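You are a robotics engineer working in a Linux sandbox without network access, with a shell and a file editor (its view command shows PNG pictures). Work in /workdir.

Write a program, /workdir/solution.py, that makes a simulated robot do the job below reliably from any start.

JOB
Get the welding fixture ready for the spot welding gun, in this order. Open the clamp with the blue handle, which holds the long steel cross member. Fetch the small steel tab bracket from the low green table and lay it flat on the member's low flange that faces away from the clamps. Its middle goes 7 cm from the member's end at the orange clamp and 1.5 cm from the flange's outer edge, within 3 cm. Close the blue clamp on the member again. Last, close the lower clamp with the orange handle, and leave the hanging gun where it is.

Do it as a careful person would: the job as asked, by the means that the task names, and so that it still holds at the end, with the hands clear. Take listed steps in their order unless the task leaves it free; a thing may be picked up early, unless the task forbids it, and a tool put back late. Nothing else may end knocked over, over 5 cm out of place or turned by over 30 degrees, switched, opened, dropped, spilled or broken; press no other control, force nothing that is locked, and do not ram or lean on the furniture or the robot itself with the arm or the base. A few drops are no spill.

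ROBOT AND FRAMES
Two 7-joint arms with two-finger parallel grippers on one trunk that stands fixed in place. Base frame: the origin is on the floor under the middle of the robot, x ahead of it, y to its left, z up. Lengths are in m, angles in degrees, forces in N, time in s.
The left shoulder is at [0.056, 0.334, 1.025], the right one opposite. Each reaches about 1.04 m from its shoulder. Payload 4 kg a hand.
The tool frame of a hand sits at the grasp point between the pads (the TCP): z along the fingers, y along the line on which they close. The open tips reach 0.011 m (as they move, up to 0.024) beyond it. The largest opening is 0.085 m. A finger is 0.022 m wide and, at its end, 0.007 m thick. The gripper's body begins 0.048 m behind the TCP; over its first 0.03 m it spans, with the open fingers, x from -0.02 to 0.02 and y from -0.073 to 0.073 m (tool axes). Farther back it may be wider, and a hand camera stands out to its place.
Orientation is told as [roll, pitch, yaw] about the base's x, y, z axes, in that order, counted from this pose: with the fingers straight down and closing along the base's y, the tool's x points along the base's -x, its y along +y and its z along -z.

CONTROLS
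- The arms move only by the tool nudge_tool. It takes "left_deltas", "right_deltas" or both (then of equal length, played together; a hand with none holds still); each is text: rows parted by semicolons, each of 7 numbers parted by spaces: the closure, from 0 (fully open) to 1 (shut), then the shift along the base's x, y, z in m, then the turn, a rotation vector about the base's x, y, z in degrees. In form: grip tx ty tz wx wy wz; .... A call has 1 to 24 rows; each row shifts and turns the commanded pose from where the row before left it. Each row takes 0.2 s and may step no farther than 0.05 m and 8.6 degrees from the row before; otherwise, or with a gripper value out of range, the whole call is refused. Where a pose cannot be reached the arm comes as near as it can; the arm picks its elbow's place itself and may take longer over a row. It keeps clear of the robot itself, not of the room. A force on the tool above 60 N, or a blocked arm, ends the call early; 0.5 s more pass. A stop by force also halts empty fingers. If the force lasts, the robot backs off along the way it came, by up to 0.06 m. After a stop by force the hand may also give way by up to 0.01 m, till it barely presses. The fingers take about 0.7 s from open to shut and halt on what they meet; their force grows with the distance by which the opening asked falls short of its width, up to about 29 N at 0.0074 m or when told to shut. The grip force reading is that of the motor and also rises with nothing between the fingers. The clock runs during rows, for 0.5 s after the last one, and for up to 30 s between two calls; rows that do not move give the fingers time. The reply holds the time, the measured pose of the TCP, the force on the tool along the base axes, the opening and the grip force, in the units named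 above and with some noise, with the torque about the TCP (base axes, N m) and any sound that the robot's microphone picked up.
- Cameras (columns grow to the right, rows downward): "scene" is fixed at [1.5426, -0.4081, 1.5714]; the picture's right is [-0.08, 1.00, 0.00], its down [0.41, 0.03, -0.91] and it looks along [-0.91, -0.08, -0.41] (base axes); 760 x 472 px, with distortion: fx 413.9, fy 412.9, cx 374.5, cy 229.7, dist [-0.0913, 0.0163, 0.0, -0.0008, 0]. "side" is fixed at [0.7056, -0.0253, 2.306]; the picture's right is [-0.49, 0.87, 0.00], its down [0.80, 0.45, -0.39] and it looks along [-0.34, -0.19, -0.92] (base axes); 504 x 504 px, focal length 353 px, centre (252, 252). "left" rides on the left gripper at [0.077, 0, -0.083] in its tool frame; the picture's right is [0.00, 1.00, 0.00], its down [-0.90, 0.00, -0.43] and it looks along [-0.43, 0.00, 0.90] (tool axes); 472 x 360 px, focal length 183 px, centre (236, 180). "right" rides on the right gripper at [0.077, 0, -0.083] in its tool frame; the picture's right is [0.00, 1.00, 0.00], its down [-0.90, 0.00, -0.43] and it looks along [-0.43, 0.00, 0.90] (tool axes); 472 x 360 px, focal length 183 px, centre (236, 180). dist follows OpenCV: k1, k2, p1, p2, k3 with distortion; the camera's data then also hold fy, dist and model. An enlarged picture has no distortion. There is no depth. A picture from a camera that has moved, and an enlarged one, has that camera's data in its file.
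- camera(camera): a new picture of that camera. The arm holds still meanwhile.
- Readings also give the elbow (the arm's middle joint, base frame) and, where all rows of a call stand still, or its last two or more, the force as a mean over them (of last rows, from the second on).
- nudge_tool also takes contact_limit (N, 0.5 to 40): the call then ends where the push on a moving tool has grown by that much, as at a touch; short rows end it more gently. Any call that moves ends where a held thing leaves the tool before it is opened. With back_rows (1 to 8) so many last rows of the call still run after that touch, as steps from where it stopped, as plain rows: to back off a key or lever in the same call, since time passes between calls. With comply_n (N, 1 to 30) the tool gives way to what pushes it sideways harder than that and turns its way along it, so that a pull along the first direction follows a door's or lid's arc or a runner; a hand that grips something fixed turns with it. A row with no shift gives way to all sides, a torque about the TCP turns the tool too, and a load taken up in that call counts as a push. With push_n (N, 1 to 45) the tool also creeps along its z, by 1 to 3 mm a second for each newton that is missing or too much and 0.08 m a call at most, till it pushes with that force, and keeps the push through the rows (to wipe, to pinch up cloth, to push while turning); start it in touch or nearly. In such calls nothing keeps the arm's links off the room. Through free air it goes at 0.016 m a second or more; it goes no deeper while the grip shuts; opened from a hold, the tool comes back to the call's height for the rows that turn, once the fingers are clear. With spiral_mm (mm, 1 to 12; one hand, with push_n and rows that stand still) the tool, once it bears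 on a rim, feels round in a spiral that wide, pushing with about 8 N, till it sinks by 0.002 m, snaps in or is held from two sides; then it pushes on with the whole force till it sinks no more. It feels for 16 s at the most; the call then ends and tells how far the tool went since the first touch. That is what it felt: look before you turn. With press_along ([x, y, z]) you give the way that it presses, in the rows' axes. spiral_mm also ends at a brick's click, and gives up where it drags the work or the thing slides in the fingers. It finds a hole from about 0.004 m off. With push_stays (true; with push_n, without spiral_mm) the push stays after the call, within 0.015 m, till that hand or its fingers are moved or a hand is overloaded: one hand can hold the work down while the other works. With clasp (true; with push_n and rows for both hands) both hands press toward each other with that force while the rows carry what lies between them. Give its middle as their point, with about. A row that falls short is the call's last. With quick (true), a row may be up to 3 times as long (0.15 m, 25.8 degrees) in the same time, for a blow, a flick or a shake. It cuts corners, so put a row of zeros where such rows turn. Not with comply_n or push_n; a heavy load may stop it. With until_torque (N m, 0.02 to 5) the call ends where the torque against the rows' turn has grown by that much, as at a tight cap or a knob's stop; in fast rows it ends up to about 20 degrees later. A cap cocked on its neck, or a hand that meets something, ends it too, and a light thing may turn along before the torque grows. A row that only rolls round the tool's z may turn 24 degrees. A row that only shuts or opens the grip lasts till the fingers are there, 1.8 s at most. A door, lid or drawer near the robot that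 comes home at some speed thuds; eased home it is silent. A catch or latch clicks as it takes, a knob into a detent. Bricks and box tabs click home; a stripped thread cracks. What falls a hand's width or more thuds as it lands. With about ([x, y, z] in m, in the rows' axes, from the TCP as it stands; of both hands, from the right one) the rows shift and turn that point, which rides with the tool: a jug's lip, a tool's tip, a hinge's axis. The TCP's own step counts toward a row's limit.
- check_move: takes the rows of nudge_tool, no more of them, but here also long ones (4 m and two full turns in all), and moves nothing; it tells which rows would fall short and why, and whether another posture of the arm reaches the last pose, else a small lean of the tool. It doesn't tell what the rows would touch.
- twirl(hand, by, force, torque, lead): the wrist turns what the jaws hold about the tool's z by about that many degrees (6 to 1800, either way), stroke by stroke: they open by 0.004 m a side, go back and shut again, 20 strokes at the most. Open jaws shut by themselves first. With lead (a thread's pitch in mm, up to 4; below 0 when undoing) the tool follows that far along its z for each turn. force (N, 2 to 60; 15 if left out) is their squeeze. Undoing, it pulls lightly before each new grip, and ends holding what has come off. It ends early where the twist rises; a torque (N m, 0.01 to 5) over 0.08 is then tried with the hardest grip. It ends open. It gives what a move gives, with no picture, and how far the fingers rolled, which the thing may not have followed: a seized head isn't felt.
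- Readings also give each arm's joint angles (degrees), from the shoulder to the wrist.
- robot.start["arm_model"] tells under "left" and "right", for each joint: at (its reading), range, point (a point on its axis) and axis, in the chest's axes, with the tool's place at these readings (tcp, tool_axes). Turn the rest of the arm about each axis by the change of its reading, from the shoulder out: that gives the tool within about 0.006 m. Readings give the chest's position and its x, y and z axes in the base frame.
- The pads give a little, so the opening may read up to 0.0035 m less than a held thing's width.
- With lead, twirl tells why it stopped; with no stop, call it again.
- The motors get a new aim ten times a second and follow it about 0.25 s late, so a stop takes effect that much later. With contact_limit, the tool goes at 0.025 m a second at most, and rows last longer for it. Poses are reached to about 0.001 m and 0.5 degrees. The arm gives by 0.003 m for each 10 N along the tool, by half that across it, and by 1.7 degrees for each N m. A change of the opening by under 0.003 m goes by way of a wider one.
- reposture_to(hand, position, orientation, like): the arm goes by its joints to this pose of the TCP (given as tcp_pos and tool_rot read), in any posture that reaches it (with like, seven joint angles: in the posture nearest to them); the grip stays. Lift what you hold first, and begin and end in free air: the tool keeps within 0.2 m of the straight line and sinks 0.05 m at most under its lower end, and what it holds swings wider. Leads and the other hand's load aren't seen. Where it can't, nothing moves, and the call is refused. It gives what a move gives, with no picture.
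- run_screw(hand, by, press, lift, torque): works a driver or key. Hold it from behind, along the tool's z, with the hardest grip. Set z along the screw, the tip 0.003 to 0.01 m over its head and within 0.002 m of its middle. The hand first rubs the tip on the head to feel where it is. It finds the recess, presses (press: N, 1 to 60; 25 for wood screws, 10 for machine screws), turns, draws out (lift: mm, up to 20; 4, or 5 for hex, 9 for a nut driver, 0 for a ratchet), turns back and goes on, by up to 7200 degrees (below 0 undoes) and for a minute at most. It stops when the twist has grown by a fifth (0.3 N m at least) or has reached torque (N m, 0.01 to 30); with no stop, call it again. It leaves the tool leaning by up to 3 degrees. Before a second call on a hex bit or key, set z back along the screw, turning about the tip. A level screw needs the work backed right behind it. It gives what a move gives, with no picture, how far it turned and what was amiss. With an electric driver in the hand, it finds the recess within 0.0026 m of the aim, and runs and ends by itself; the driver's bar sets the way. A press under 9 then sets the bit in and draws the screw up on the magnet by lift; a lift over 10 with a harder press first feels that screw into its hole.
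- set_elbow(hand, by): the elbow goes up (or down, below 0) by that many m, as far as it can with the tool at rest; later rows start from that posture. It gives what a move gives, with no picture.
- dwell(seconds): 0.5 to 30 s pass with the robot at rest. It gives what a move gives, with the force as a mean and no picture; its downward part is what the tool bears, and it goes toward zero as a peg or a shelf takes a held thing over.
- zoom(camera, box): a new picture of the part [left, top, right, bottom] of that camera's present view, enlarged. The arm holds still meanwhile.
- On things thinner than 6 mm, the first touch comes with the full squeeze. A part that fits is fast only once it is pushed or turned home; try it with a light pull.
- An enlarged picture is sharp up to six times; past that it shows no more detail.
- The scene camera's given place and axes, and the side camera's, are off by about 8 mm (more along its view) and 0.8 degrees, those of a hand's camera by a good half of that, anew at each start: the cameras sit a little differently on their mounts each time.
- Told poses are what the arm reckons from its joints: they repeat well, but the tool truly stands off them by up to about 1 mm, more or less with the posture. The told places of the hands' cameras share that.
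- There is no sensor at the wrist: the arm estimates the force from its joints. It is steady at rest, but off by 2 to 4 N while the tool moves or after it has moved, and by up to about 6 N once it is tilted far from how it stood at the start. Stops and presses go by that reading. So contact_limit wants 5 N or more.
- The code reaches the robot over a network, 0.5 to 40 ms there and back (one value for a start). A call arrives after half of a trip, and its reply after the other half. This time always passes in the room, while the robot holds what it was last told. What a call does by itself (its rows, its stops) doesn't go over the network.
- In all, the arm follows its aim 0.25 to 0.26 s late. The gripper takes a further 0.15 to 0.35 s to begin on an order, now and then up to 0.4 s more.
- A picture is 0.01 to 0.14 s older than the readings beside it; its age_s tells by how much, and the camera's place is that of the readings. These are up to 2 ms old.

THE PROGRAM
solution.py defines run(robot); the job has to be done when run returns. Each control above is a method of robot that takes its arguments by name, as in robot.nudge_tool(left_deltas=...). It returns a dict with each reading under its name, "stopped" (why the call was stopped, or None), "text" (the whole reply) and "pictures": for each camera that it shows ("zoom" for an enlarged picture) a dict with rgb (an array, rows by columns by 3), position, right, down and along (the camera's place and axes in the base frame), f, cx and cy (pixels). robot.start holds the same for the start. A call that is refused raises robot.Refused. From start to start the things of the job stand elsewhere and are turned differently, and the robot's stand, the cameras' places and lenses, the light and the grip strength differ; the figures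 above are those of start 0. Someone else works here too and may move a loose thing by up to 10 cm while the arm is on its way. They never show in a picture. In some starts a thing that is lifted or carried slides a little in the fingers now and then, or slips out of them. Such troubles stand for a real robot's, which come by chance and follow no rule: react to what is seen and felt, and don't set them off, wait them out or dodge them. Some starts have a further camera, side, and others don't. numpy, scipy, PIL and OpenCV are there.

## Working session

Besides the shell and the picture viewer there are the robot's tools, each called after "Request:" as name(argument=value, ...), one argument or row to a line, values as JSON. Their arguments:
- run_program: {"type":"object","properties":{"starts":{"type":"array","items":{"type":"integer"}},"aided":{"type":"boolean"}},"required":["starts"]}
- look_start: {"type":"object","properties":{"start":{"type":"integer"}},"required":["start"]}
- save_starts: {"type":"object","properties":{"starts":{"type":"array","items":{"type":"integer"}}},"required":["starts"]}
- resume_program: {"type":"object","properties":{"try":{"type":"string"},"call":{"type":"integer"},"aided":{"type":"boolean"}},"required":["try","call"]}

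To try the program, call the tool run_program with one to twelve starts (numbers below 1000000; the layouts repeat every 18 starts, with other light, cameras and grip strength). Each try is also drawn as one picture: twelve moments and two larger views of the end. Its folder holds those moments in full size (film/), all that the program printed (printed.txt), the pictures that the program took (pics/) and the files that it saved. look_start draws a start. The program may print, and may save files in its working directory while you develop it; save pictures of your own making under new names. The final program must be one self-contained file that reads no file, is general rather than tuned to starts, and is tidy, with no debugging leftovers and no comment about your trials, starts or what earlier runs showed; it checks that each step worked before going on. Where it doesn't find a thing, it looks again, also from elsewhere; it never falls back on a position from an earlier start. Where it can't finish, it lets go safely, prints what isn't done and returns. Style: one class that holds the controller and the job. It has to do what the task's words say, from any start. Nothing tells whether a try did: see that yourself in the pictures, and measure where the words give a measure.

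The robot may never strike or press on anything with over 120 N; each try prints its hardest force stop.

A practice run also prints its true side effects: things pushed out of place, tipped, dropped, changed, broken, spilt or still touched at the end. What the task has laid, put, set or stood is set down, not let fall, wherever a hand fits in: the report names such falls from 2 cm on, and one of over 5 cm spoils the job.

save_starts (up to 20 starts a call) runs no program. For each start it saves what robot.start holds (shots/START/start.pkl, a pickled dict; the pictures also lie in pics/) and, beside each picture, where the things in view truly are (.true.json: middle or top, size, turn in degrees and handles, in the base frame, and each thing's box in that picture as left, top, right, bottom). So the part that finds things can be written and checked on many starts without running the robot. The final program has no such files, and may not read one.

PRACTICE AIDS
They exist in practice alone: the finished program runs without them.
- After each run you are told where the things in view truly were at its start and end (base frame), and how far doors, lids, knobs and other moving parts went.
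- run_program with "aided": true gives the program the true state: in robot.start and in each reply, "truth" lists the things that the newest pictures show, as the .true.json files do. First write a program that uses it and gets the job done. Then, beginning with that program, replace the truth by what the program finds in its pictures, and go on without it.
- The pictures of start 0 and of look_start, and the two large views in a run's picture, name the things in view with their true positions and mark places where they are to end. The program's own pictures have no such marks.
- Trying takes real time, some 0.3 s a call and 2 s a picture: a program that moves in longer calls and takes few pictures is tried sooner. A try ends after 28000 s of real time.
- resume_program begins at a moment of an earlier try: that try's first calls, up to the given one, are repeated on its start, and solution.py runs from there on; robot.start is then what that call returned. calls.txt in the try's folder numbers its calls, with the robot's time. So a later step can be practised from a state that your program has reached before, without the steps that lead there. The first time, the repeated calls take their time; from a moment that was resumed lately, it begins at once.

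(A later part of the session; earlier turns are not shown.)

```bash
cd /workdir/dev; cat build.sh; cat p1_head.py p2_motion.py
```

```text
cd /workdir/dev; cat p1_head.py p2_motion.py p3_vision.py p4_job.py p9_log.py > ../solution.py; python3 -c "import sys; sys.path.insert(0,'..'); import solution"
"""Gets the welding fixture ready: blue clamp open, bracket on the flange, both clamps shut.

Poses are 4 x 4 matrices and angles are in degrees, joint angles in radians. The fixture's
frame has its origin on the floor under the blue clamp's pivot, x from that clamp toward the
cross member and y along the member toward the orange clamp. Only the dimensions of the
equipment are known beforehand; where it stands is measured in the pictures.
"""
import itertools

import cv2
import numpy as np
from scipy import ndimage, optimize
from scipy.spatial.transform import Rotation


def shift(x=0.0, y=0.0, z=0.0):
    pose = np.eye(4)
    pose[:3, 3] = x, y, z
    return pose


def turn(axes, angles):
    pose = np.eye(4)
    pose[:3, :3] = Rotation.from_euler(axes, angles, degrees=True).as_matrix()
    return pose


def offset(step):
    """The pose made of a shift and a rotation vector."""
    pose = shift(*step[:3])
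    pose[:3, :3] = Rotation.from_rotvec(step[3:], degrees=True).as_matrix()
    return pose


def step_between(a, b):
    """The shift and the rotation vector, in base axes, that lead from pose a to pose b."""
    spin = Rotation.from_matrix(b[..., :3, :3] @ np.swapaxes(a[..., :3, :3], -1, -2))
    return np.concatenate([b[..., :3, 3] - a[..., :3, 3], spin.as_rotvec(degrees=True)], -1)


def line(a, b, count):
    """Evenly spaced poses after a, up to b."""
    step = step_between(a, b)
    poses = []
    for part in np.arange(1, count + 1) / count:
        pose = offset(step * part) @ a
        pose[:3, 3] = a[:3, 3] + step[:3] * part
        poses.append(pose)
    return poses


def apply(pose, points):
    return np.asarray(points) @ pose[:3, :3].T + pose[:3, 3]


def outline(corners, spacing):
    """Points along a polyline, away from its corners, each followed by the line's direction."""
    rows = []
    for a, b in zip(np.array(corners), np.array(corners[1:])):
        count = max(1, round(np.linalg.norm(b - a) / spacing))
        rows += [np.r_[a + (b - a) * (k + 1) / (count + 1), (b - a) / np.linalg.norm(b - a)] for k in range(count)]
    return np.array(rows)


inv, norm = np.linalg.inv, np.linalg.norm
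DOWN = turn("y", 180)

# A clamp's handle points along its hinge's z when shut and opens by a turn about the hinge's y.
CLAMPS = {
    "blue": {"hinge": shift(0, 0, 1.19) @ turn("z", 180), "sleeve": (0.091, 0.166),
             "hold": 0.140, "arm": 0.13, "spindle": 0.085},
    "orange": {"hinge": shift(0.013, 0.265, 0.876) @ turn("z", 90), "sleeve": (0.078, 0.143),
               "hold": 0.120, "arm": 0.085, "spindle": 0.03},
}
SHUT, OPEN = 0.0, 88.0
SLEEVE_RADIUS = 0.013

# The bracket's frame is under the middle of its plate, with x toward the upright tab.
LENGTH, WIDTH, HEIGHT, SHEET = 0.070, 0.032, 0.022, 0.003
TAB = shift(LENGTH / 2 - SHEET / 2)
HOLE = np.array([(-0.02 + 0.004 * np.cos(a), 0.004 * np.sin(a), 0, -np.sin(a), np.cos(a), 0)
                 for a in np.arange(12) * np.pi / 6])
TABLE_TOP, FLANGE_TOP = 0.58, 1.068
MEMBER_END, FLANGE_EDGE = 0.20, 0.205
GOAL = np.array([FLANGE_EDGE - 0.015, MEMBER_END - 0.07, FLANGE_TOP])

# Edges of the member, with the bright steel on their left as seen from above.
MEMBER = np.vstack([
    outline([(0.168, -0.12, 1.068), (0.205, -0.12, 1.068)], 0.008),
    outline([(0.205, -0.12, 1.068), (0.205, 0.20, 1.068)], 0.016),
    outline([(0.205, 0.20, 1.068), (0.168, 0.20, 1.068)], 0.008),
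    outline([(0.092, 0.20, 1.068), (0.055, 0.20, 1.068)], 0.008),
    outline([(0.055, 0.20, 1.068), (0.055, -0.12, 1.068)], 0.016),
    outline([(0.157, 0.20, 1.102), (0.103, 0.20, 1.102)], 0.008),
    outline([(0.103, -0.12, 1.102), (0.157, -0.12, 1.102)], 0.008)])
CROWN = np.vstack([outline([(0.159, -0.12, 1.102), (0.159, 0.20, 1.102)], 0.016),
                   outline([(0.101, 0.20, 1.102), (0.101, -0.12, 1.102)], 0.016)])

TABLE_GRID = np.stack(np.broadcast_arrays(*np.mgrid[0.08:0.52:0.002, -0.3:0.38:0.002], TABLE_TOP), -1)

# How far edges are sought in the last rounds of a fit, and how freely the bracket's pose may give.
FINE = (0.008, 0.004, 0.003)
RESTING = np.array([0.01, 0.01, 0.0005, 0.3, 0.3, 10])
GRIPPED = np.array([0.0005, 0.005, 0.004, 6, 2, 2])

# Boxes to keep out of, as x, y and z ranges: the cell in the fixture's frame, the trunk in the base's.
CELL = np.array([
    (0.04, 0.215, -0.13, 0.21, 0.99, 1.068),     # flanges and their rests
    (0.10, 0.16, -0.12, 0.20, 1.06, 1.103),      # crown of the member
    (0.122, 0.138, -0.08, 0.16, 1.10, 1.123),    # locating pins
    (-0.15, 0.12, -0.09, 0.17, 0.72, 1.01),      # body of the fixture
    (-0.10, 0.06, -0.04, 0.10, 0.0, 0.72),       # its post
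    (-0.045, 0.045, -0.04, 0.055, 1.0, 1.21),    # foot of the blue clamp
    (-0.11, 0.06, 0.14, 0.235, 0.74, 0.86),      # block under the orange clamp
    (-0.025, 0.055, 0.20, 0.35, 0.72, 0.76),     # shelf of the orange clamp
    (-0.02, 0.045, 0.235, 0.325, 0.75, 0.90),    # foot of the orange clamp
    (0.14, 0.44, -0.28, 0.31, 0.0, TABLE_TOP),   # green table
    (-0.16, 0.52, 0.61, 2.6, 0.0, 0.88),         # rack: lower shelves
    (0.0, 0.42, 0.61, 1.3, 0.8, 1.08),           # rack: tote
    (-0.14, 0.50, 0.67, 2.6, 1.22, 1.45),        # rack: upper shelf
    (0.03, 0.45, 0.70, 2.6, 1.3, 1.75),          # rack: crates
    (-0.18, -0.09, 0.79, 0.89, 0.0, 1.57),       # rack: post
    (0.40, 0.56, -0.10, 0.11, 0.93, 2.2),        # gun: cable
    (0.36, 1.3, -0.45, 0.0, 0.8, 1.3),           # gun: body
    (0.14, 0.45, -0.48, -0.21, 0.95, 1.25),      # gun: electrodes
    (0.6, 1.0, -0.1, 0.15, 0.0, 1.3),            # gun: hoses
    (-0.47, -0.30, -0.82, -0.63, 0.0, 0.85),     # switch post
])
TRUNK = np.array([
    (-0.08, 0.17, -0.45, 0.45, 0.68, 0.745),     # shoulder plate
    (-0.11, 0.11, -0.11, 0.11, 0.0, 0.70),       # pedestal
    (-0.09, -0.01, -0.04, 0.04, 0.74, 1.55),     # mast
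    (-0.12, 0.06, -0.11, 0.11, 1.48, 1.63),      # head
])

# Balls (x, y, z, radius) that cover the wrist, the hand's body and its cameras, in the tool frame.
HAND = np.array(
    [(0, 0, z, 0.041) for z in (-0.27, -0.235, -0.2, -0.165, -0.135, -0.11)]
    + [(0.056, y, -0.143, 0.02) for y in (-0.032, 0, 0.032)]
    + [(0, y, -0.072, 0.022) for y in (-0.05, -0.018, 0.018, 0.05)]
    + [(0.082, 0, -0.092, 0.021), (-0.042, 0, -0.088, 0.025)])
HANDS = ("left", "right")
EYE = shift(0.077, 0, -0.083) @ turn("y", -25.5) @ turn("z", 90)
STROKE = 0.085
FINGERTIP = 0.024


class Unfinished(Exception):
    """A step of the job could not be done."""


class FixtureJob:
    """Controls the arm that stands nearest to the fixture and does the job with it."""

    def __init__(self, robot):
        self.robot = robot
        self.state = robot.start
        self.random = np.random.default_rng(1)
        self.hand = None
        self.fixture = None
        self.doubt = 0.0
        self.opening = STROKE
        self.load = None
        self.angles = {"blue": SHUT, "orange": OPEN}
        self.clutter = np.zeros((0, 4))
        self.views = []
        self.mounts = {}

    # ---- The arm's model ----

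    def chain(self, joints, hand=None):
        """For each row of joint angles: a point and the axis of every joint, and the tool's pose."""
        model = self.robot.start["arm_model"][hand or self.hand]
        count = len(joints)
        spin = np.tile(np.transpose(self.robot.start["chest axes"]), (count, 1, 1))
        place = np.tile(self.robot.start["chest position"], (count, 1))
        points, axes = np.empty((2, count, 7, 3))
        for j, change in enumerate((joints - np.radians(model["at"])).T):
            point, axis = np.array(model["point"][j]), model["axis"][j] / norm(model["axis"][j])
            points[:, j], axes[:, j] = spin @ point + place, spin @ axis
            spin = spin @ Rotation.from_rotvec(np.outer(change, axis)).as_matrix()
            place = points[:, j] - spin @ point
        tool = np.tile(np.eye(4), (count, 1, 1))
        tool[:, :3, :3] = spin @ np.transpose(model["tool_axes"])
        tool[:, :3, 3] = spin @ model["tcp"] + place
        return points, axes, tool

    def limits(self):
        return np.radians(self.robot.start["arm_model"][self.hand]["range"]).T

    def solve(self, joints, targets, rounds):
        """Moves each posture to its target by the least joint motion; also tells which arrive."""
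        for _ in range(rounds):
            points, axes, tool = self.chain(joints)
            error = step_between(tool, targets)
            error[:, 3:] = np.radians(error[:, 3:]) * 0.3
            jacobian = np.concatenate([np.cross(axes, tool[:, None, :3, 3] - points), axes * 0.3], 2)
            square = jacobian.transpose(0, 2, 1) @ jacobian + 1e-4 * np.eye(6)
            change = (jacobian @ np.linalg.solve(square, error[..., None]))[..., 0]
            joints = joints + change / np.maximum(1, abs(change).max(1, keepdims=True) / 0.5)
        return joints, norm(error, axis=1) < 0.002

    def balls(self, joints, hand=None):
        """Centres and radii of balls that cover the arm, the hand, the fingers and their load."""
        points, axes, tool = self.chain(joints, hand)
        shoulder, elbow, wrist = points[:, 1], points[:, 3], points[:, 5]
        arm = [(shoulder - [0, 0, drop], 0.055) for drop in (0.24, 0.16, 0.08, 0.0)]
        arm += [(shoulder + (elbow - shoulder) * part, 0.052) for part in np.linspace(0.15, 0.85, 6)]
        arm += [(elbow + axes[:, 3] * side, 0.052) for side in (-0.025, 0.025)]
        arm += [(elbow + (wrist - elbow) * part, 0.056 - 0.015 * part) for part in np.linspace(0.15, 0.85, 6)]
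        arm += [(wrist + axes[:, 5] * side, 0.041) for side in (-0.022, 0.022)]
        half = self.opening / 2
        finger = [(0.03 + half / 2, -0.045, 0.022), (0.012 + half, -0.026, 0.019),
                  (0.005 + half, -0.004, 0.013), (0.003 + half, 0.013, 0.012)]
        own = np.vstack([HAND, [(0, side * y, z, r) for y, z, r in finger for side in (-1, 1)]])
        if self.load is not None and hand is None:
            plate = apply(self.load, [(x, 0, 0.004) for x in (-0.024, 0, 0.024)])
            own = np.vstack([own, np.c_[plate, np.full(3, 0.02)]])
        carried = own[:, :3] @ tool[:, :3, :3].transpose(0, 2, 1) + tool[:, None, :3, 3]
        centres = np.concatenate([np.stack([centre for centre, _ in arm], 1), carried], 1)
        return centres, np.r_[[radius for _, radius in arm], own[:, 3]]

    def round_obstacles(self, working):
        """Balls that cover the idle arm, the table's clutter and the clamps not being worked."""
        idle = "left" if self.hand == "right" else "right"
        centres, radii = self.balls(np.radians([self.state[idle + "_joint angles"]]), idle)
        found = [np.c_[centres[0], radii + 0.02][::2], self.clutter]
        for name, clamp in CLAMPS.items():
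            if name != working:
                parts = [(0, 0, z) for z in np.linspace(0.03, clamp["sleeve"][1] - 0.01, 6)]
                parts += [(-x, 0, 0.01) for x in np.linspace(0.04, clamp["arm"], 4)]
                parts += [(-clamp["arm"], 0, -z) for z in np.linspace(0.02, clamp["spindle"], 3)]
                parts = apply(self.handle_frame(name, self.angles[name]), parts)
                found.append(np.c_[parts, np.full(len(parts), 0.018 + self.doubt)])
        return np.vstack(found)

    def clearance(self, joints, obstacles, fingers=True):
        """For each posture, the arm's least distance from the cell and from the robot itself."""
        def from_boxes(centres, radii, boxes):
            square = 0.0
            for k in range(3):
                values = centres[..., k, None]
                square = square + np.maximum(np.maximum(boxes[:, 2 * k] - values, values - boxes[:, 2 * k + 1]), 0) ** 2
            return (np.sqrt(square.min(2)) - radii).min(1)

        def from_balls(centres, radii, others, sizes):
            square = ((centres ** 2).sum(-1)[..., None] + (others ** 2).sum(-1)[..., None, :]
                      - 2 * centres @ np.swapaxes(others, -1, -2))
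            return ((np.sqrt(abs(square)) - sizes).min(2) - radii).min(1)

        centres, radii = self.balls(joints)
        if not fingers:
            # At work the fingers are meant to touch, and the knuckles need no room to spare.
            knuckles = 20 + len(HAND)
            centres = centres[:, :knuckles + 4]
            radii = np.r_[radii[:knuckles], radii[knuckles:knuckles + 4] - 0.025]
        moving, sizes = centres[:, 5:], radii[5:]
        return np.min([from_boxes(apply(inv(self.fixture), moving), sizes + self.doubt, CELL),
                       from_boxes(moving, sizes + 0.015, TRUNK),
                       from_balls(moving, sizes, obstacles[:, :3], obstacles[:, 3]),
                       from_balls(centres[:, 18:], radii[18:] + 0.02, centres[:, :10], radii[:10])], 0)

    # ---- Planning ----

    def plan(self, paths, costs=0.0, working=None, room=0.045, least=0.01):
        """Picks the tool path, and the posture to begin it in, that keeps the whole arm clearest."""
        paths = np.array(paths)
        low, high = self.limits()
        which = np.repeat(np.arange(len(paths)), max(8, 1500 // len(paths)))
        seeds = self.random.uniform(low, high, (len(which), 7))
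        seeds[::2] = self.joints() + self.random.normal(0, 0.5, seeds[::2].shape)
        first, good = self.solve(seeds, paths[which, 0], 25)
        joints = first = (first + np.pi) % (2 * np.pi) - np.pi
        obstacles = self.round_obstacles(working)
        gap, slack = np.full(len(which), room), np.full(len(which), 0.35)
        for k in range(paths.shape[1]):
            before = joints
            joints, good = self.solve(joints, paths[which, k], 3)
            slack = np.minimum(slack, np.minimum(joints - low - [0, 0, 0, 0.25, 0, 0, 0], high - joints).min(1))
            good &= (slack > 0.06) & (abs(joints - before).max(1) < 0.5)
            if good.any():
                gap[good] = np.minimum(gap[good], self.clearance(joints[good], obstacles, fingers=not working))
            good &= gap > least
            if not good.any():
                return None
            which, first, joints, gap, slack = (a[good] for a in (which, first, joints, gap, slack))
        score = (100 * gap + 3 * slack - 0.2 * norm(first - self.joints(), axis=1)
                 - np.broadcast_to(costs, len(paths))[which])
        best = score.argmax()
        self.note("plan", len(which), "gap", gap[best].round(3), "slack", slack[best].round(2), np.degrees(first[best]).round())
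        return which[best], first[best]

    def route(self, goal):
        """Postures that lead to the goal in straight, clear joint moves (two growing trees)."""
        start = self.joints()
        low, high = self.limits()
        obstacles = self.round_obstacles(None)
        ends = np.array([start, goal])
        at_ends = self.clearance(ends, obstacles) - 0.004

        def advance(a, b, room):
            steps = np.linspace(a, b, int(abs(b - a).max() / 0.035) + 2)
            needed = np.minimum(room, (at_ends + 0.06 * norm(steps[:, None] - ends, axis=2)).min(1))
            blocked = np.flatnonzero(self.clearance(steps, obstacles) < needed)
            return (steps[max(blocked[0] - 3, 0)], False) if len(blocked) else (b, True)

        def grow(tree, target, room):
            branch = min(tree, key=lambda nodes: norm(nodes[-1] - target))
            reached, arrived = advance(branch[-1], target, room)
            tree.append(branch + [reached])
            return arrived

        def search(room):
            trees = [[start]], [[goal]]
            for k in range(200):
                sample = np.clip(self.random.normal(ends.mean(0), 0.4 + abs(goal - start) / 2), low + 0.1, high - 0.1)
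                grow(trees[k % 2], sample, room)
                if grow(trees[1 - k % 2], trees[k % 2][-1][-1], room):
                    return shorten(trees[0][-1] + trees[1][-1][-2::-1], room)
            return None

        def shorten(nodes, room):
            for _ in range(4):
                dense = [q for a, b in zip(nodes, nodes[1:]) for q in np.linspace(a, b, 4)[:-1]] + nodes[-1:]
                nodes, at = [dense[0]], 0
                while at < len(dense) - 1:
                    at = next((k for k in range(len(dense) - 1, at + 1, -1)
                               if advance(dense[at], dense[k], room)[1]), at + 1)
                    nodes.append(dense[at])
                nodes.reverse()
            return nodes

        for room in (0.05, 0.035, 0.02):
            if advance(start, goal, room)[1]:
                return [start, goal]
            found = [nodes for nodes in (search(room) for _ in range(3)) if nodes]
            if found:
                return min(found, key=lambda nodes: norm(np.diff(nodes, axis=0), axis=1).sum())
        raise Unfinished("the arm finds no clear way")

    # ---- Moving ----

    def read(self, name):
        return np.array(self.state[f"{self.hand}_{name}"])

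    def joints(self):
        return np.radians(self.read("joint angles"))

    def tool(self):
        return shift(*self.read("tcp_pos")) @ turn("xyz", self.read("tool_rot")) @ DOWN

    def travel(self, goal):
        """Takes the arm through free air into a posture; tells whether nothing stopped it."""
        nodes = self.route(goal)[1:]
        self.note("route", len(nodes))
        while nodes:
            start = self.joints()
            poses = self.chain(np.linspace(start, nodes[0], 12))[2]
            places = poses[:, :3, 3]
            bulge = norm(places - np.linspace(places[0], places[-1], 12), axis=1).max()
            if bulge > 0.12 or places[:, 2].min() < places[[0, -1], 2].min() - 0.03:
                nodes.insert(0, (start + nodes[0]) / 2)
                continue
            angles = Rotation.from_matrix((poses[-1] @ DOWN)[:3, :3]).as_euler("xyz", degrees=True)
            self.state = self.robot.reposture_to(hand=self.hand, position=places[-1].tolist(),
                                                 orientation=angles.tolist(), like=np.degrees(nodes[0]).tolist())
            self.note(" rep", self.state["t"], np.degrees(self.joints() - nodes[0]).round(), self.state["stopped"])
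            if self.state["stopped"]:
                return False
            if not 0.08 < abs(self.joints() - nodes[0]).max() < 0.8 * abs(start - nodes[0]).max():
                nodes.pop(0)
        return True

    def follow(self, poses, start=None, pace=0.02, **options):
        """Leads the tool through poses at pace metres a row; tells whether nothing stopped it."""
        last = self.tool() if start is None else start
        rows = []
        for pose in poses:
            step = step_between(last, pose)
            count = int(max(norm(step[:3]) / pace, norm(step[3:]) / 6)) + 1
            rows += [" ".join(f"{value:.5f}" for value in (1 - self.opening / STROKE, *step / count))] * count
            last = pose
        for k in range(0, len(rows), 24):
            self.state = self.robot.nudge_tool(**{self.hand + "_deltas": "; ".join(rows[k:k + 24])}, **options)
            self.note(" nudge", self.state["t"], apply(inv(self.fixture), self.read("tcp_pos")).round(4), "F", self.read("force"), "w", self.read("grip_width"), self.read("grasp_force"), "gap", self.clearance(self.joints()[None], self.round_obstacles(None)[:20], False).round(3), [l for l in self.state["text"].split("\n") if not l.startswith(("left", "right", "chest", "t:"))])
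            if self.state["stopped"]:
                return False
        return True

    def grip(self, opening):
        """Sets the fingers and returns the opening at which they come to rest."""
        self.opening = opening
        self.follow([self.tool()] * 4)
        return float(self.read("grip_width"))

    def handle_frame(self, name, angle):
        return self.fixture @ CLAMPS[name]["hinge"] @ turn("y", angle)
```

```bash
cd /workdir/dev; cat p3_vision.py
```

```text
    # ---- Pictures ----

    def make_view(self, camera, picture):
        """Adds the camera's pose, a grey image and the masks of the two colours to a picture."""
        pose = shift(*picture["position"])
        pose[:3, :3] = np.transpose([picture[axis] for axis in ("right", "down", "along")])
        rgb = cv2.GaussianBlur(np.asarray(picture["rgb"], np.float32), (0, 0), 0.8)
        neutral = (rgb.min(2) > 0.65 * rgb.max(2)) & (rgb.max(2) < 250)
        cast = rgb[neutral].sum(0) + 1
        hue, saturation, value = cv2.split(cv2.cvtColor(rgb * (cast.mean() / cast), cv2.COLOR_RGB2HSV))
        self.mounts.setdefault(camera, np.zeros(6))
        return dict(picture, camera=camera, pose=pose, grey=rgb.mean(2), angles=dict(self.angles),
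                    orange=(abs(hue - 18) < 12) & (saturation > 0.45) & (value > 60),
                    blue=(abs(hue - 210) < 17) & (saturation > 0.28) & (saturation * value > 11))

    def camera_pose(self, view):
        return view["pose"] @ offset(self.mounts[view["camera"]])

    def project(self, view, points):
        """The pixels of points in the base frame."""
        x, y, z = np.moveaxis(apply(inv(self.camera_pose(view)), points), -1, 0)
        x, y = x / np.maximum(z, 1e-3), y / np.maximum(z, 1e-3)
        if view.get("dist") is not None:
            k1, k2, p1, p2, k3 = view["dist"]
            square = np.minimum(x * x + y * y, 3)
            scale = 1 + square * (k1 + square * (k2 + square * k3)) + 2 * (p1 * y + p2 * x)
            x, y = x * scale + p2 * square, y * scale + p1 * square
        return np.stack([view["f"] * x + view["cx"], view.get("fy", view["f"]) * y + view["cy"]], -1)

    def shoot(self, camera, points=None, margin=15):
        """A new picture, enlarged around the given points."""
        view = self.make_view(camera, self.robot.start["pictures"][camera])
        size = np.array(view["grey"].shape[::-1])
        if points is not None:
            if camera == self.hand:
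                view["pose"] = self.tool() @ EYE
            pixels = self.project(view, points)
            low, high = pixels.min(0) - margin, pixels.max(0) + margin
            extent = size * max(((high - low) / size).max(), 0.18)
            if extent[0] < 0.95 * size[0]:
                corner = np.clip((low + high - extent) / 2, 0, size - extent)
                reply = self.robot.zoom(camera=camera, box=[int(v) for v in (*corner, *corner + extent)])
                return self.make_view(camera, reply["pictures"]["zoom"])
        return self.make_view(camera, self.robot.camera(camera=camera)["pictures"][camera])

    def pixels_per_metre(self, view, point):
        return view["f"] / max(apply(inv(self.camera_pose(view)), point)[2], 0.05)

    def in_sight(self, eye, points):
        """Tells which points no part of the fixture hides from the eye, both in the fixture's frame."""
        boxes = CELL[:9].reshape(-1, 3, 2) + [0.004, -0.004]
        along = (boxes - points[:, None, :, None]) / (eye - points + 1e-9)[:, None, :, None]
        return ~(np.maximum(along.min(3).max(2), 0) < np.minimum(along.max(3).min(2), 1)).any(1)

    def edge_pixels(self, view, poses, edges):
        """For each pose of a thing, the pixels of its edge points and the edges' directions there."""
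        spins = poses[:, :3, :3].transpose(0, 2, 1)
        points = edges[:, :3] @ spins + poses[:, None, :3, 3]
        pixels = self.project(view, points)
        along = self.project(view, points + 0.001 * edges[:, 3:] @ spins) - pixels
        return pixels, along / (norm(along, axis=-1, keepdims=True) + 1e-9)

    def edge_support(self, view, poses, edges, tolerance, contrast):
        """For each pose and edge point, how well (0 to 1) the picture shows an edge running that way."""
        dx, dy = (cv2.Sobel(view["grey"], cv2.CV_32F, k, 1 - k, scale=1 / 8) for k in (1, 0))
        maps = []
        for angle in np.arange(12) * np.pi / 12:
            across = abs(dy * np.cos(angle) - dx * np.sin(angle))
            along = abs(dx * np.cos(angle) + dy * np.sin(angle))
            strength = np.maximum(across - 1.5 * along, 0) / (across + contrast)
            maps.append(ndimage.gaussian_filter(ndimage.maximum_filter(strength, int(tolerance) | 1), tolerance / 2))
        pixels, along = self.edge_pixels(view, poses, edges)
        layer = np.round(np.arctan2(along[..., 1], along[..., 0]) * 12 / np.pi) % 12
        return ndimage.map_coordinates(np.array(maps), [layer, pixels[..., 1], pixels[..., 0]], order=0)

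    def trace_edges(self, view, pose, edges, reach, bright_left):
        """Seeks each edge point within reach pixels; rows of point, normal, found pixel and weight."""
        (pixels,), (along,) = self.edge_pixels(view, pose[None], edges)
        normal = along[:, ::-1] * [1, -1]
        steps = np.arange(-reach - 1, reach + 1.01, 0.25)
        places = (pixels[:, None, None] + steps[:, None, None] * normal[:, None, None]
                  + np.arange(-2, 3)[:, None] * along[:, None, None])
        profile = ndimage.map_coordinates(view["grey"], [places[..., 1], places[..., 0]], order=1, cval=np.nan)
        slope = np.nan_to_num(4 * ndimage.gaussian_filter1d(profile.mean(2), 2.5, order=1, mode="nearest"))
        slope = slope if bright_left else abs(slope)
        best = (slope * np.exp(-0.3 * (steps / reach) ** 2)).argmax(1)
        found = (slope[np.arange(len(edges)), best] > (6 if bright_left else 2)) & (abs(steps[best]) < reach)
        return np.c_[edges[:, :3], normal, pixels + steps[best, None] * normal, np.full(len(edges), 0.7)][found]

    def misfit(self, view, pose, marks):
        """The weighted distances, in pixels, between marks and where the pose puts them."""
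        return ((self.project(view, apply(pose, marks[:, :3])) - marks[:, 5:7]) * marks[:, 3:5]).sum(1) * marks[:, 7]

    # ---- Finding the fixture ----

    def sleeve_points(self, name, angle):
        """Points round both ends of a handle's coloured sleeve."""
        ring = [(SLEEVE_RADIUS * np.cos(a), SLEEVE_RADIUS * np.sin(a), z)
                for z in CLAMPS[name]["sleeve"] for a in np.arange(12) * np.pi / 6]
        return apply(self.handle_frame(name, angle), ring)

    def sleeve_outline(self, view, name, angle):
        return cv2.convexHull(self.project(view, self.sleeve_points(name, angle)).astype(np.float32))

    def handle_marks(self, view, name, reach):
        """Marks from the patch of colour within reach metres that matches a handle's sleeve."""
        middle = self.sleeve_points(name, view["angles"][name]).mean(0)
        moments = cv2.moments(self.sleeve_outline(view, name, view["angles"][name]))
        area = max(moments["m00"], 1.0)
        _, _, stats, centres = cv2.connectedComponentsWithStats(view[name].astype(np.uint8))
        away = centres - [moments["m10"] / area, moments["m01"] / area]
        distance = norm(away, axis=1) / self.pixels_per_metre(view, middle)
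        whole = (stats[:, :2] > 0).all(1) & (stats[:, :2] + stats[:, 2:4] < view["grey"].shape[::-1]).all(1)
        fits = whole & (abs(np.log(stats[:, 4] / area + 1e-9)) < 0.35) & (distance < reach)
        if not fits.any():
            return np.zeros((0, 8))
        pixel = self.project(view, middle) + away[np.where(fits, distance, np.inf).argmin()]
        return np.array([np.r_[apply(inv(self.fixture), middle), normal, pixel, 1.5] for normal in np.eye(2)])

    def member_edges(self, eye):
        """The member's edges that show against the room from an eye in the fixture's frame."""
        edges = MEMBER[self.in_sight(eye, MEMBER[:, :3])]
        beyond = (CROWN[:, 0] - eye[0]) * CROWN[:, 4] > 1.6 * (eye[2] - CROWN[:, 2])
        return np.vstack([edges, CROWN[beyond & self.in_sight(eye, CROWN[:, :3])]])

    def fit_fixture(self, reaches):
        """Fits the fixture's pose and the cameras' mounts to all views kept so far.

        Returns how well the newest view agrees: the share of the member's edges that it shows
        in their places, plus a quarter for each handle.
        """
        cameras = sorted({view["camera"] for view in self.views})
        spread = np.concatenate([np.repeat([0.005, 0.5] if camera in HANDS else [0.01, 0.8], 3) for camera in cameras])

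        def errors(values):
            self.fixture = shift(*values[:3]) @ turn("z", values[3])
            self.mounts.update(zip(cameras, values[4:].reshape(-1, 6).copy()))
            seen = np.concatenate([self.misfit(view, self.fixture, view["marks"]) for view in self.views])
            return np.r_[seen / (1 + (seen * 0.002 / reach) ** 2) ** 0.35, values[2] / 0.005, values[4:] / spread,
                         (values[:4] - first[:4]) / [0.2, 0.2, 0.2, 20]]

        yaw = np.degrees(np.arctan2(self.fixture[1, 0], self.fixture[0, 0]))
        values = first = np.concatenate([self.fixture[:3, 3], [yaw]] + [self.mounts[camera] for camera in cameras])
        view = self.views[-1]
        for reach in reaches:
            handles = np.vstack([self.handle_marks(view, name, 3 * reach) for name in CLAMPS])
            edges = self.member_edges((inv(self.fixture) @ self.camera_pose(view))[:3, 3])
            scale = self.pixels_per_metre(view, apply(self.fixture, GOAL))
            traced = self.trace_edges(view, self.fixture, edges, max(reach * scale, 2.5), True)
            view["marks"] = handles if reach > 0.02 else np.vstack([handles, traced])
            result = optimize.least_squares(errors, values, x_scale=np.r_[0.01, 0.01, 0.01, 1, spread], max_nfev=15)
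            values = result.x
            errors(values)
        lever = np.radians(np.cross([0, 0, 1], self.fixture[:3, :3] @ GOAL))
        effect = np.c_[np.eye(3), lever]
        self.doubt = np.sqrt(np.trace(effect @ inv(result.jac.T @ result.jac)[:4, :4] @ effect.T))
        agreeing = (abs(self.misfit(view, self.fixture, handles)).reshape(-1, 2).max(1) < 0.008 * scale).sum()
        return (abs(self.misfit(view, self.fixture, traced)) < 1.2).sum() / max(len(edges), 1) + 0.25 * agreeing

    def guess_fixture(self, view):
        """Likely poses of the fixture, best first: each puts the orange handle on an orange patch."""
        def cover(name, heights):
            frames = poses @ CLAMPS[name]["hinge"] @ turn("y", self.angles[name])
            pixels = self.project(view, frames[:, None, :3, 3] + frames[:, None, :3, 2] * np.c_[heights])
            return ndimage.map_coordinates(soft[name], [pixels[..., 1], pixels[..., 0]], order=1).mean(1)

        eye = self.camera_pose(view)
        clamp = CLAMPS["orange"]
        middle = apply(clamp["hinge"] @ turn("y", self.angles["orange"]), (0, 0, np.mean(clamp["sleeve"])))
        lens = np.array([[view["f"], 0, view["cx"]], [0, view.get("fy", view["f"]), view["cy"]], [0, 0, 1]])
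        headings = np.array([turn("z", yaw) @ shift(*-middle) for yaw in range(0, 360, 2)])
        _, _, stats, centres = cv2.connectedComponentsWithStats(view["orange"].astype(np.uint8))
        poses = []
        for area, centre in zip(stats[1:, 4], centres[1:]):
            ray = np.r_[cv2.undistortPoints(centre[None, None], lens, view.get("dist"))[0, 0], 1]
            for depth in np.geomspace(0.15, 3.5, 260):
                point = apply(eye, ray * depth)
                if abs(point[2] - middle[2]) < 0.03 + 0.035 * depth and 4e-4 < area * (depth / view["f"]) ** 2 < 4e-3:
                    poses.append(shift(*point) @ headings)
        if not poses:
            return []
        poses = np.concatenate(poses)
        soft = {name: ndimage.gaussian_filter(view[name].astype(float), 1.5) for name in CLAMPS}
        score = 4 * self.edge_support(view, poses, np.vstack([MEMBER, CROWN])[::2], 2, 12).mean(1)
        for name, clamp in CLAMPS.items():
            low, high = clamp["sleeve"]
            score += cover(name, np.linspace(low + 0.006, high - 0.006, 4)) - cover(name, [low - 0.02, high + 0.02])
        guesses = []
        for _ in range(6):
            guesses.append(poses[score.argmax()])
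            score[norm(poses[:, :3, 3] - guesses[-1][:3, 3], axis=1) < 0.06] = -np.inf
        return guesses

    def landmarks(self):
        return np.vstack([apply(self.fixture, MEMBER[::4, :3])]
                         + [self.sleeve_points(name, angle)[::3] for name, angle in self.angles.items()])

    def add_view(self, view, reaches):
        """Refines the fixture's pose with one more view, unless that view disagrees with it."""
        before = self.fixture, self.doubt, dict(self.mounts), list(self.views)
        self.views.append(view)
        quality = self.fit_fixture(reaches)
        self.note("view", view["camera"], round(quality, 2), round(self.doubt, 4))
        if quality < 0.75:
            self.fixture, self.doubt, self.mounts, self.views = before
        return quality >= 0.75

    def spot_fixture(self, view):
        """Tries to find the fixture in one camera's view and confirms it in an enlarged picture."""
        guesses = self.guess_fixture(view)
        if not guesses:
            return False
        self.fixture = guesses[0]
        close = self.shoot(view["camera"], self.landmarks(), 25)
        fits = []
        for guess in guesses:
            self.fixture, self.views = guess, [close]
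            fits.append((self.fit_fixture((0.02, 0.015) + FINE), self.fixture))
            self.views, self.mounts[view["camera"]] = [], np.zeros(6)
        self.fixture = max(fits, key=lambda fit: fit[0])[1]
        return self.add_view(close, (0.02,) + FINE)

    def scan_for_fixture(self):
        """Looks round with the hands' cameras, turning each wrist where it stands."""
        for self.hand in HANDS:
            way = -np.sign(self.joints()[6]) * (self.chain(self.joints()[None])[1][0, 6] @ self.tool()[:3, 2])
            for _ in range(5):
                if self.spot_fixture(self.shoot(self.hand)):
                    return True
                self.follow([self.tool() @ turn("z", 45 * way)], contact_limit=10)
        return False

    def aim_camera(self, targets, eyes, points, avoid=()):
        """Brings the hand's camera to one of the eyes so that it shows the points clear of the fingers.

        It aims between the targets and prefers a pose unlike the camera poses in avoid.
        """
        view = self.make_view(self.hand, self.robot.start["pictures"][self.hand])
        paths, costs = [], []
        for eye, roll in itertools.product(apply(self.fixture, eyes), range(0, 360, 20)):
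            rays = np.array(targets) - eye
            x, y, z = (rays / norm(rays, axis=1, keepdims=True)).mean(0)
            aim = turn("ZYZ", [np.degrees(np.arctan2(y, x)), np.degrees(np.arctan2(np.hypot(x, y), z)), roll])
            paths.append([shift(*eye) @ aim @ shift(*-EYE[:3, 3])])
            view["pose"] = paths[-1][0] @ EYE
            slopes = (self.project(view, points) - [view["cx"], view["cy"]]) / view["f"]
            hidden = ((abs(slopes[:, 0]) > 1.15) | (abs(slopes[:, 1] + 0.42) > 0.46)).mean()
            novelty = min([120] + [norm(step_between(pose, view["pose"]) * np.repeat([200, 1], 3)) for pose in avoid])
            costs.append(30 * hidden - novelty / 50)
        keep = np.argsort(costs + self.random.uniform(0, 0.01, len(costs)))[:150]
        chosen = self.plan(np.array(paths)[keep], np.array(costs)[keep], least=0.02)
        return chosen is not None and self.travel(chosen[1])

    def view_fixture(self, avoid=()):
        """Moves the hand's camera over the fixture and takes a picture of member and handles."""
        targets = [self.sleeve_points(name, angle).mean(0) for name, angle in self.angles.items()]
        eyes = list(itertools.product((-0.24, -0.12, 0.0, 0.12), (0.22, 0.32, 0.42), (1.32, 1.42)))
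        self.aim_camera(2 * targets + [apply(self.fixture, GOAL)], eyes, self.landmarks(), avoid)
        return self.shoot(self.hand, self.landmarks(), 15 + 1000 * self.doubt)

    def locate_fixture(self):
        """Finds the fixture from afar, chooses the arm, and measures it closely with that hand's camera."""
        pictures = self.robot.start["pictures"]
        fixed = [camera for camera in pictures if camera not in HANDS]
        if not (any(self.spot_fixture(self.make_view(camera, pictures[camera])) for camera in fixed)
                or any(self.spot_fixture(self.shoot(camera)) for camera in fixed) or self.scan_for_fixture()):
            raise Unfinished("no camera shows the fixture")
        for camera in fixed:
            if camera != self.views[0]["camera"]:
                self.add_view(self.shoot(camera, self.landmarks(), 35), (0.04, 0.02) + FINE)
        self.hand = "left" if apply(self.fixture, GOAL)[1] > 0 else "right"
        tried, good = [], 0
        for _ in range(6):
            view = self.view_fixture(tried)
            tried.append(view["pose"])
            good += self.add_view(view, (0.03, 0.015) + FINE)
            if good >= 3 or good == 2 and self.doubt < 0.0015:
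                break
        if good < 2:
            raise Unfinished("the hand's camera does not confirm where the fixture stands")

    def handle_angle(self, view, name):
        """The angle at which a handle's sleeve best covers a patch of its colour, or None."""
        _, labels, stats, _ = cv2.connectedComponentsWithStats(view[name].astype(np.uint8))
        angles = np.arange(SHUT - 4, OPEN + 6, 0.5)
        overlaps = []
        for angle in angles:
            shape = np.clip(self.sleeve_outline(view, name, angle), -4000, 4000)
            inside = cv2.fillConvexPoly(np.zeros(labels.shape, np.uint8), np.int32(shape.round()), 1) > 0
            shared = np.bincount(labels[inside], minlength=len(stats))
            overlaps.append((shared / (stats[:, 4] + inside.sum() - shared))[1:].max(initial=0))
        self.note("angle", name, view["camera"], angles[np.argmax(overlaps)], round(max(overlaps), 2))
        return angles[np.argmax(overlaps)] if max(overlaps) > 0.65 else None

    def measure_handle(self, name):
        """Looks how a handle stands, from where the hand is or else from above the fixture."""
        sweep = np.vstack([self.sleeve_points(name, angle) for angle in np.linspace(SHUT, OPEN, 4)])
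        view = self.shoot(self.hand, sweep)
        tried = []
        while (angle := self.handle_angle(view, name)) is None:
            if len(tried) == 3:
                raise Unfinished(f"the {name} handle cannot be seen")
            tried.append(view["pose"])
            view = self.view_fixture(tried)
        self.angles[name] = float(np.clip(angle, SHUT, OPEN))
        return self.angles[name]

    # ---- Finding the bracket ----

    def bracket_edges(self, view, pose):
        """The rims of the bracket's plate, hole and tab on the faces that are turned to the camera."""
        eye = (inv(pose) @ self.camera_pose(view))[:3, 3]
        x, y, z = LENGTH / 2 - SHEET * (eye[0] < LENGTH / 2), WIDTH / 2, SHEET * (eye[2] > 0)
        plate = outline([(x, y, z), (-LENGTH / 2, y, z), (-LENGTH / 2, -y, z), (x, -y, z), (x, y, z)], 0.006)
        tab = outline([(x, y, z), (x, y, HEIGHT), (x, -y, HEIGHT), (x, -y, z)], 0.006)
        return np.vstack([HOLE + [0, 0, z, 0, 0, 0], plate, tab])

    def fit_bracket(self, view, poses, spread, edges=None, contrast=4):
        """Refines the best of some poses within a spread along its own axes; also gives its edge support."""
        scale = self.pixels_per_metre(view, poses[0][:3, 3])
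        rough = self.bracket_edges(view, poses[0]) if edges is None else edges
        first = poses[self.edge_support(view, poses, rough, max(2, 0.002 * scale), contrast).mean(1).argmax()]
        edges = self.bracket_edges(view, first) if edges is None else edges

        def errors(values):
            seen = self.misfit(view, first @ offset(values * spread), marks)
            return np.r_[seen / (1 + seen ** 2) ** 0.35, values]

        values = np.zeros(6)
        for reach in (0.003, 0.002, 0.0012):
            marks = self.trace_edges(view, first @ offset(values * spread), edges, max(2, reach * scale), False)
            values = optimize.least_squares(errors, values, max_nfev=20).x
        pose = first @ offset(values * spread)
        return pose, self.edge_support(view, pose[None], edges, max(3, 0.001 * scale), contrast).mean()

    def table_map(self, view, image, height):
        """An image redrawn as seen from straight above, for things at one height over the table."""
        pixels = self.project(view, apply(self.fixture, TABLE_GRID + [0, 0, height])).astype(np.float32)
        return cv2.remap(image.astype(np.float32), pixels, None, cv2.INTER_LINEAR)

    def note_clutter(self, view):
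        """Takes the blue parts bin on the table as an obstacle."""
        rim = self.table_map(view, view["blue"], 0.06) > 0.5
        foot = ndimage.binary_dilation(ndimage.binary_fill_holes(self.table_map(view, view["blue"], 0.01) > 0.5), iterations=8)
        places = TABLE_GRID[::6, ::6][ndimage.binary_opening(rim & foot, iterations=2)[::6, ::6]]
        places = apply(self.fixture, places[::len(places) // 80 + 1] + [0, 0, 0.055])
        self.clutter = np.c_[places, np.full(len(places), 0.008)]

    def spot_bracket(self, view):
        """The bracket's pose on the table, sought round each bright patch; None if it is not in view."""
        top = self.table_map(view, view["grey"] * ~view["blue"], 0.005)
        bright = ndimage.gaussian_filter(np.log(top + 30), 4) - ndimage.gaussian_filter(np.log(top + 30), 16)
        peaks = np.argwhere((bright == ndimage.maximum_filter(bright, 13)) & (bright > 0.03))
        around = np.array([shift(x, y) for x, y in itertools.product(np.arange(-0.021, 0.022, 0.003), repeat=2)])
        around = (around[:, None] @ np.array([turn("z", yaw) for yaw in range(0, 360, 6)])).reshape(-1, 4, 4)
        fits = [self.fit_bracket(view, self.fixture @ shift(*TABLE_GRID[tuple(peak)]) @ around, RESTING)
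                for peak in sorted(peaks, key=lambda peak: -bright[tuple(peak)])[:8]]
        pose, support = max(fits, key=lambda fit: fit[1], default=(None, 0))
        self.note("bracket", pose, sorted(round(float(f[1]), 2) for f in fits))
        return pose if support > 0.45 else None

    def find_bracket(self):
        """Looks down on the table, from several places if need be, till the bracket shows."""
        tried = []
        for y in (0.2, 0.2, 0.05, -0.1):
            eyes = list(itertools.product((0.18, 0.24, 0.3), (0.26, 0.32), (0.82, 0.88)))
            area = apply(self.fixture, list(itertools.product((0.17, 0.41), (y - 0.1, y + 0.09), [TABLE_TOP])))
            self.aim_camera(area, eyes, area, tried)
            view = self.shoot(self.hand, area, 25)
            tried.append(view["pose"])
            self.note_clutter(view)
            pose = self.spot_bracket(view)
            if pose is not None:
                return pose
        raise Unfinished("the bracket is not to be found on the table")

    def look_near(self, expected, contrast=4):
        """A close look for the bracket where it is expected to lie; its pose and edge support."""
        corners = list(itertools.product((-0.06, 0.06), (-0.035, 0.035), [0.01]))
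        view = self.shoot(self.hand, apply(expected, corners), 10)
        steps = np.arange(-0.012, 0.013, 0.002)
        poses = [expected @ shift(x, y) @ turn("z", yaw) for x, y, yaw in itertools.product(steps, steps, range(-12, 13, 4))]
        pose, support = self.fit_bracket(view, np.array(poses), RESTING, contrast=contrast)
        self.note("bracket", pose, "near", round(support, 2))
        return pose, support

    def look_in_hand(self):
        """Measures how the bracket sits in the fingers; tells whether it is seen there."""
        held = self.tool() @ self.load
        view = self.shoot(self.hand, apply(held, list(itertools.product((-0.05, 0.05), (-0.03, 0.03), [0]))), 10)
        edges = self.bracket_edges(view, held)
        edges = edges[edges[:, 0] < 0.015]
        poses = [held @ TAB @ shift(0, y, z) @ turn("XY", [roll, sag]) @ inv(TAB) for y, z, roll, sag in itertools.product(
            np.arange(-0.012, 0.013, 0.002), np.arange(-0.012, 0.005, 0.002), range(-30, 31, 5), (-4, 0))]
        pose, support = self.fit_bracket(view, np.array(poses), GRIPPED, edges)
        self.note("bracket", pose, "in hand", round(support, 2), step_between(np.eye(4), inv(held) @ pose).round(4).tolist())
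        if support > 0.45:
            self.load = inv(self.tool()) @ pose
        return support > 0.45
```

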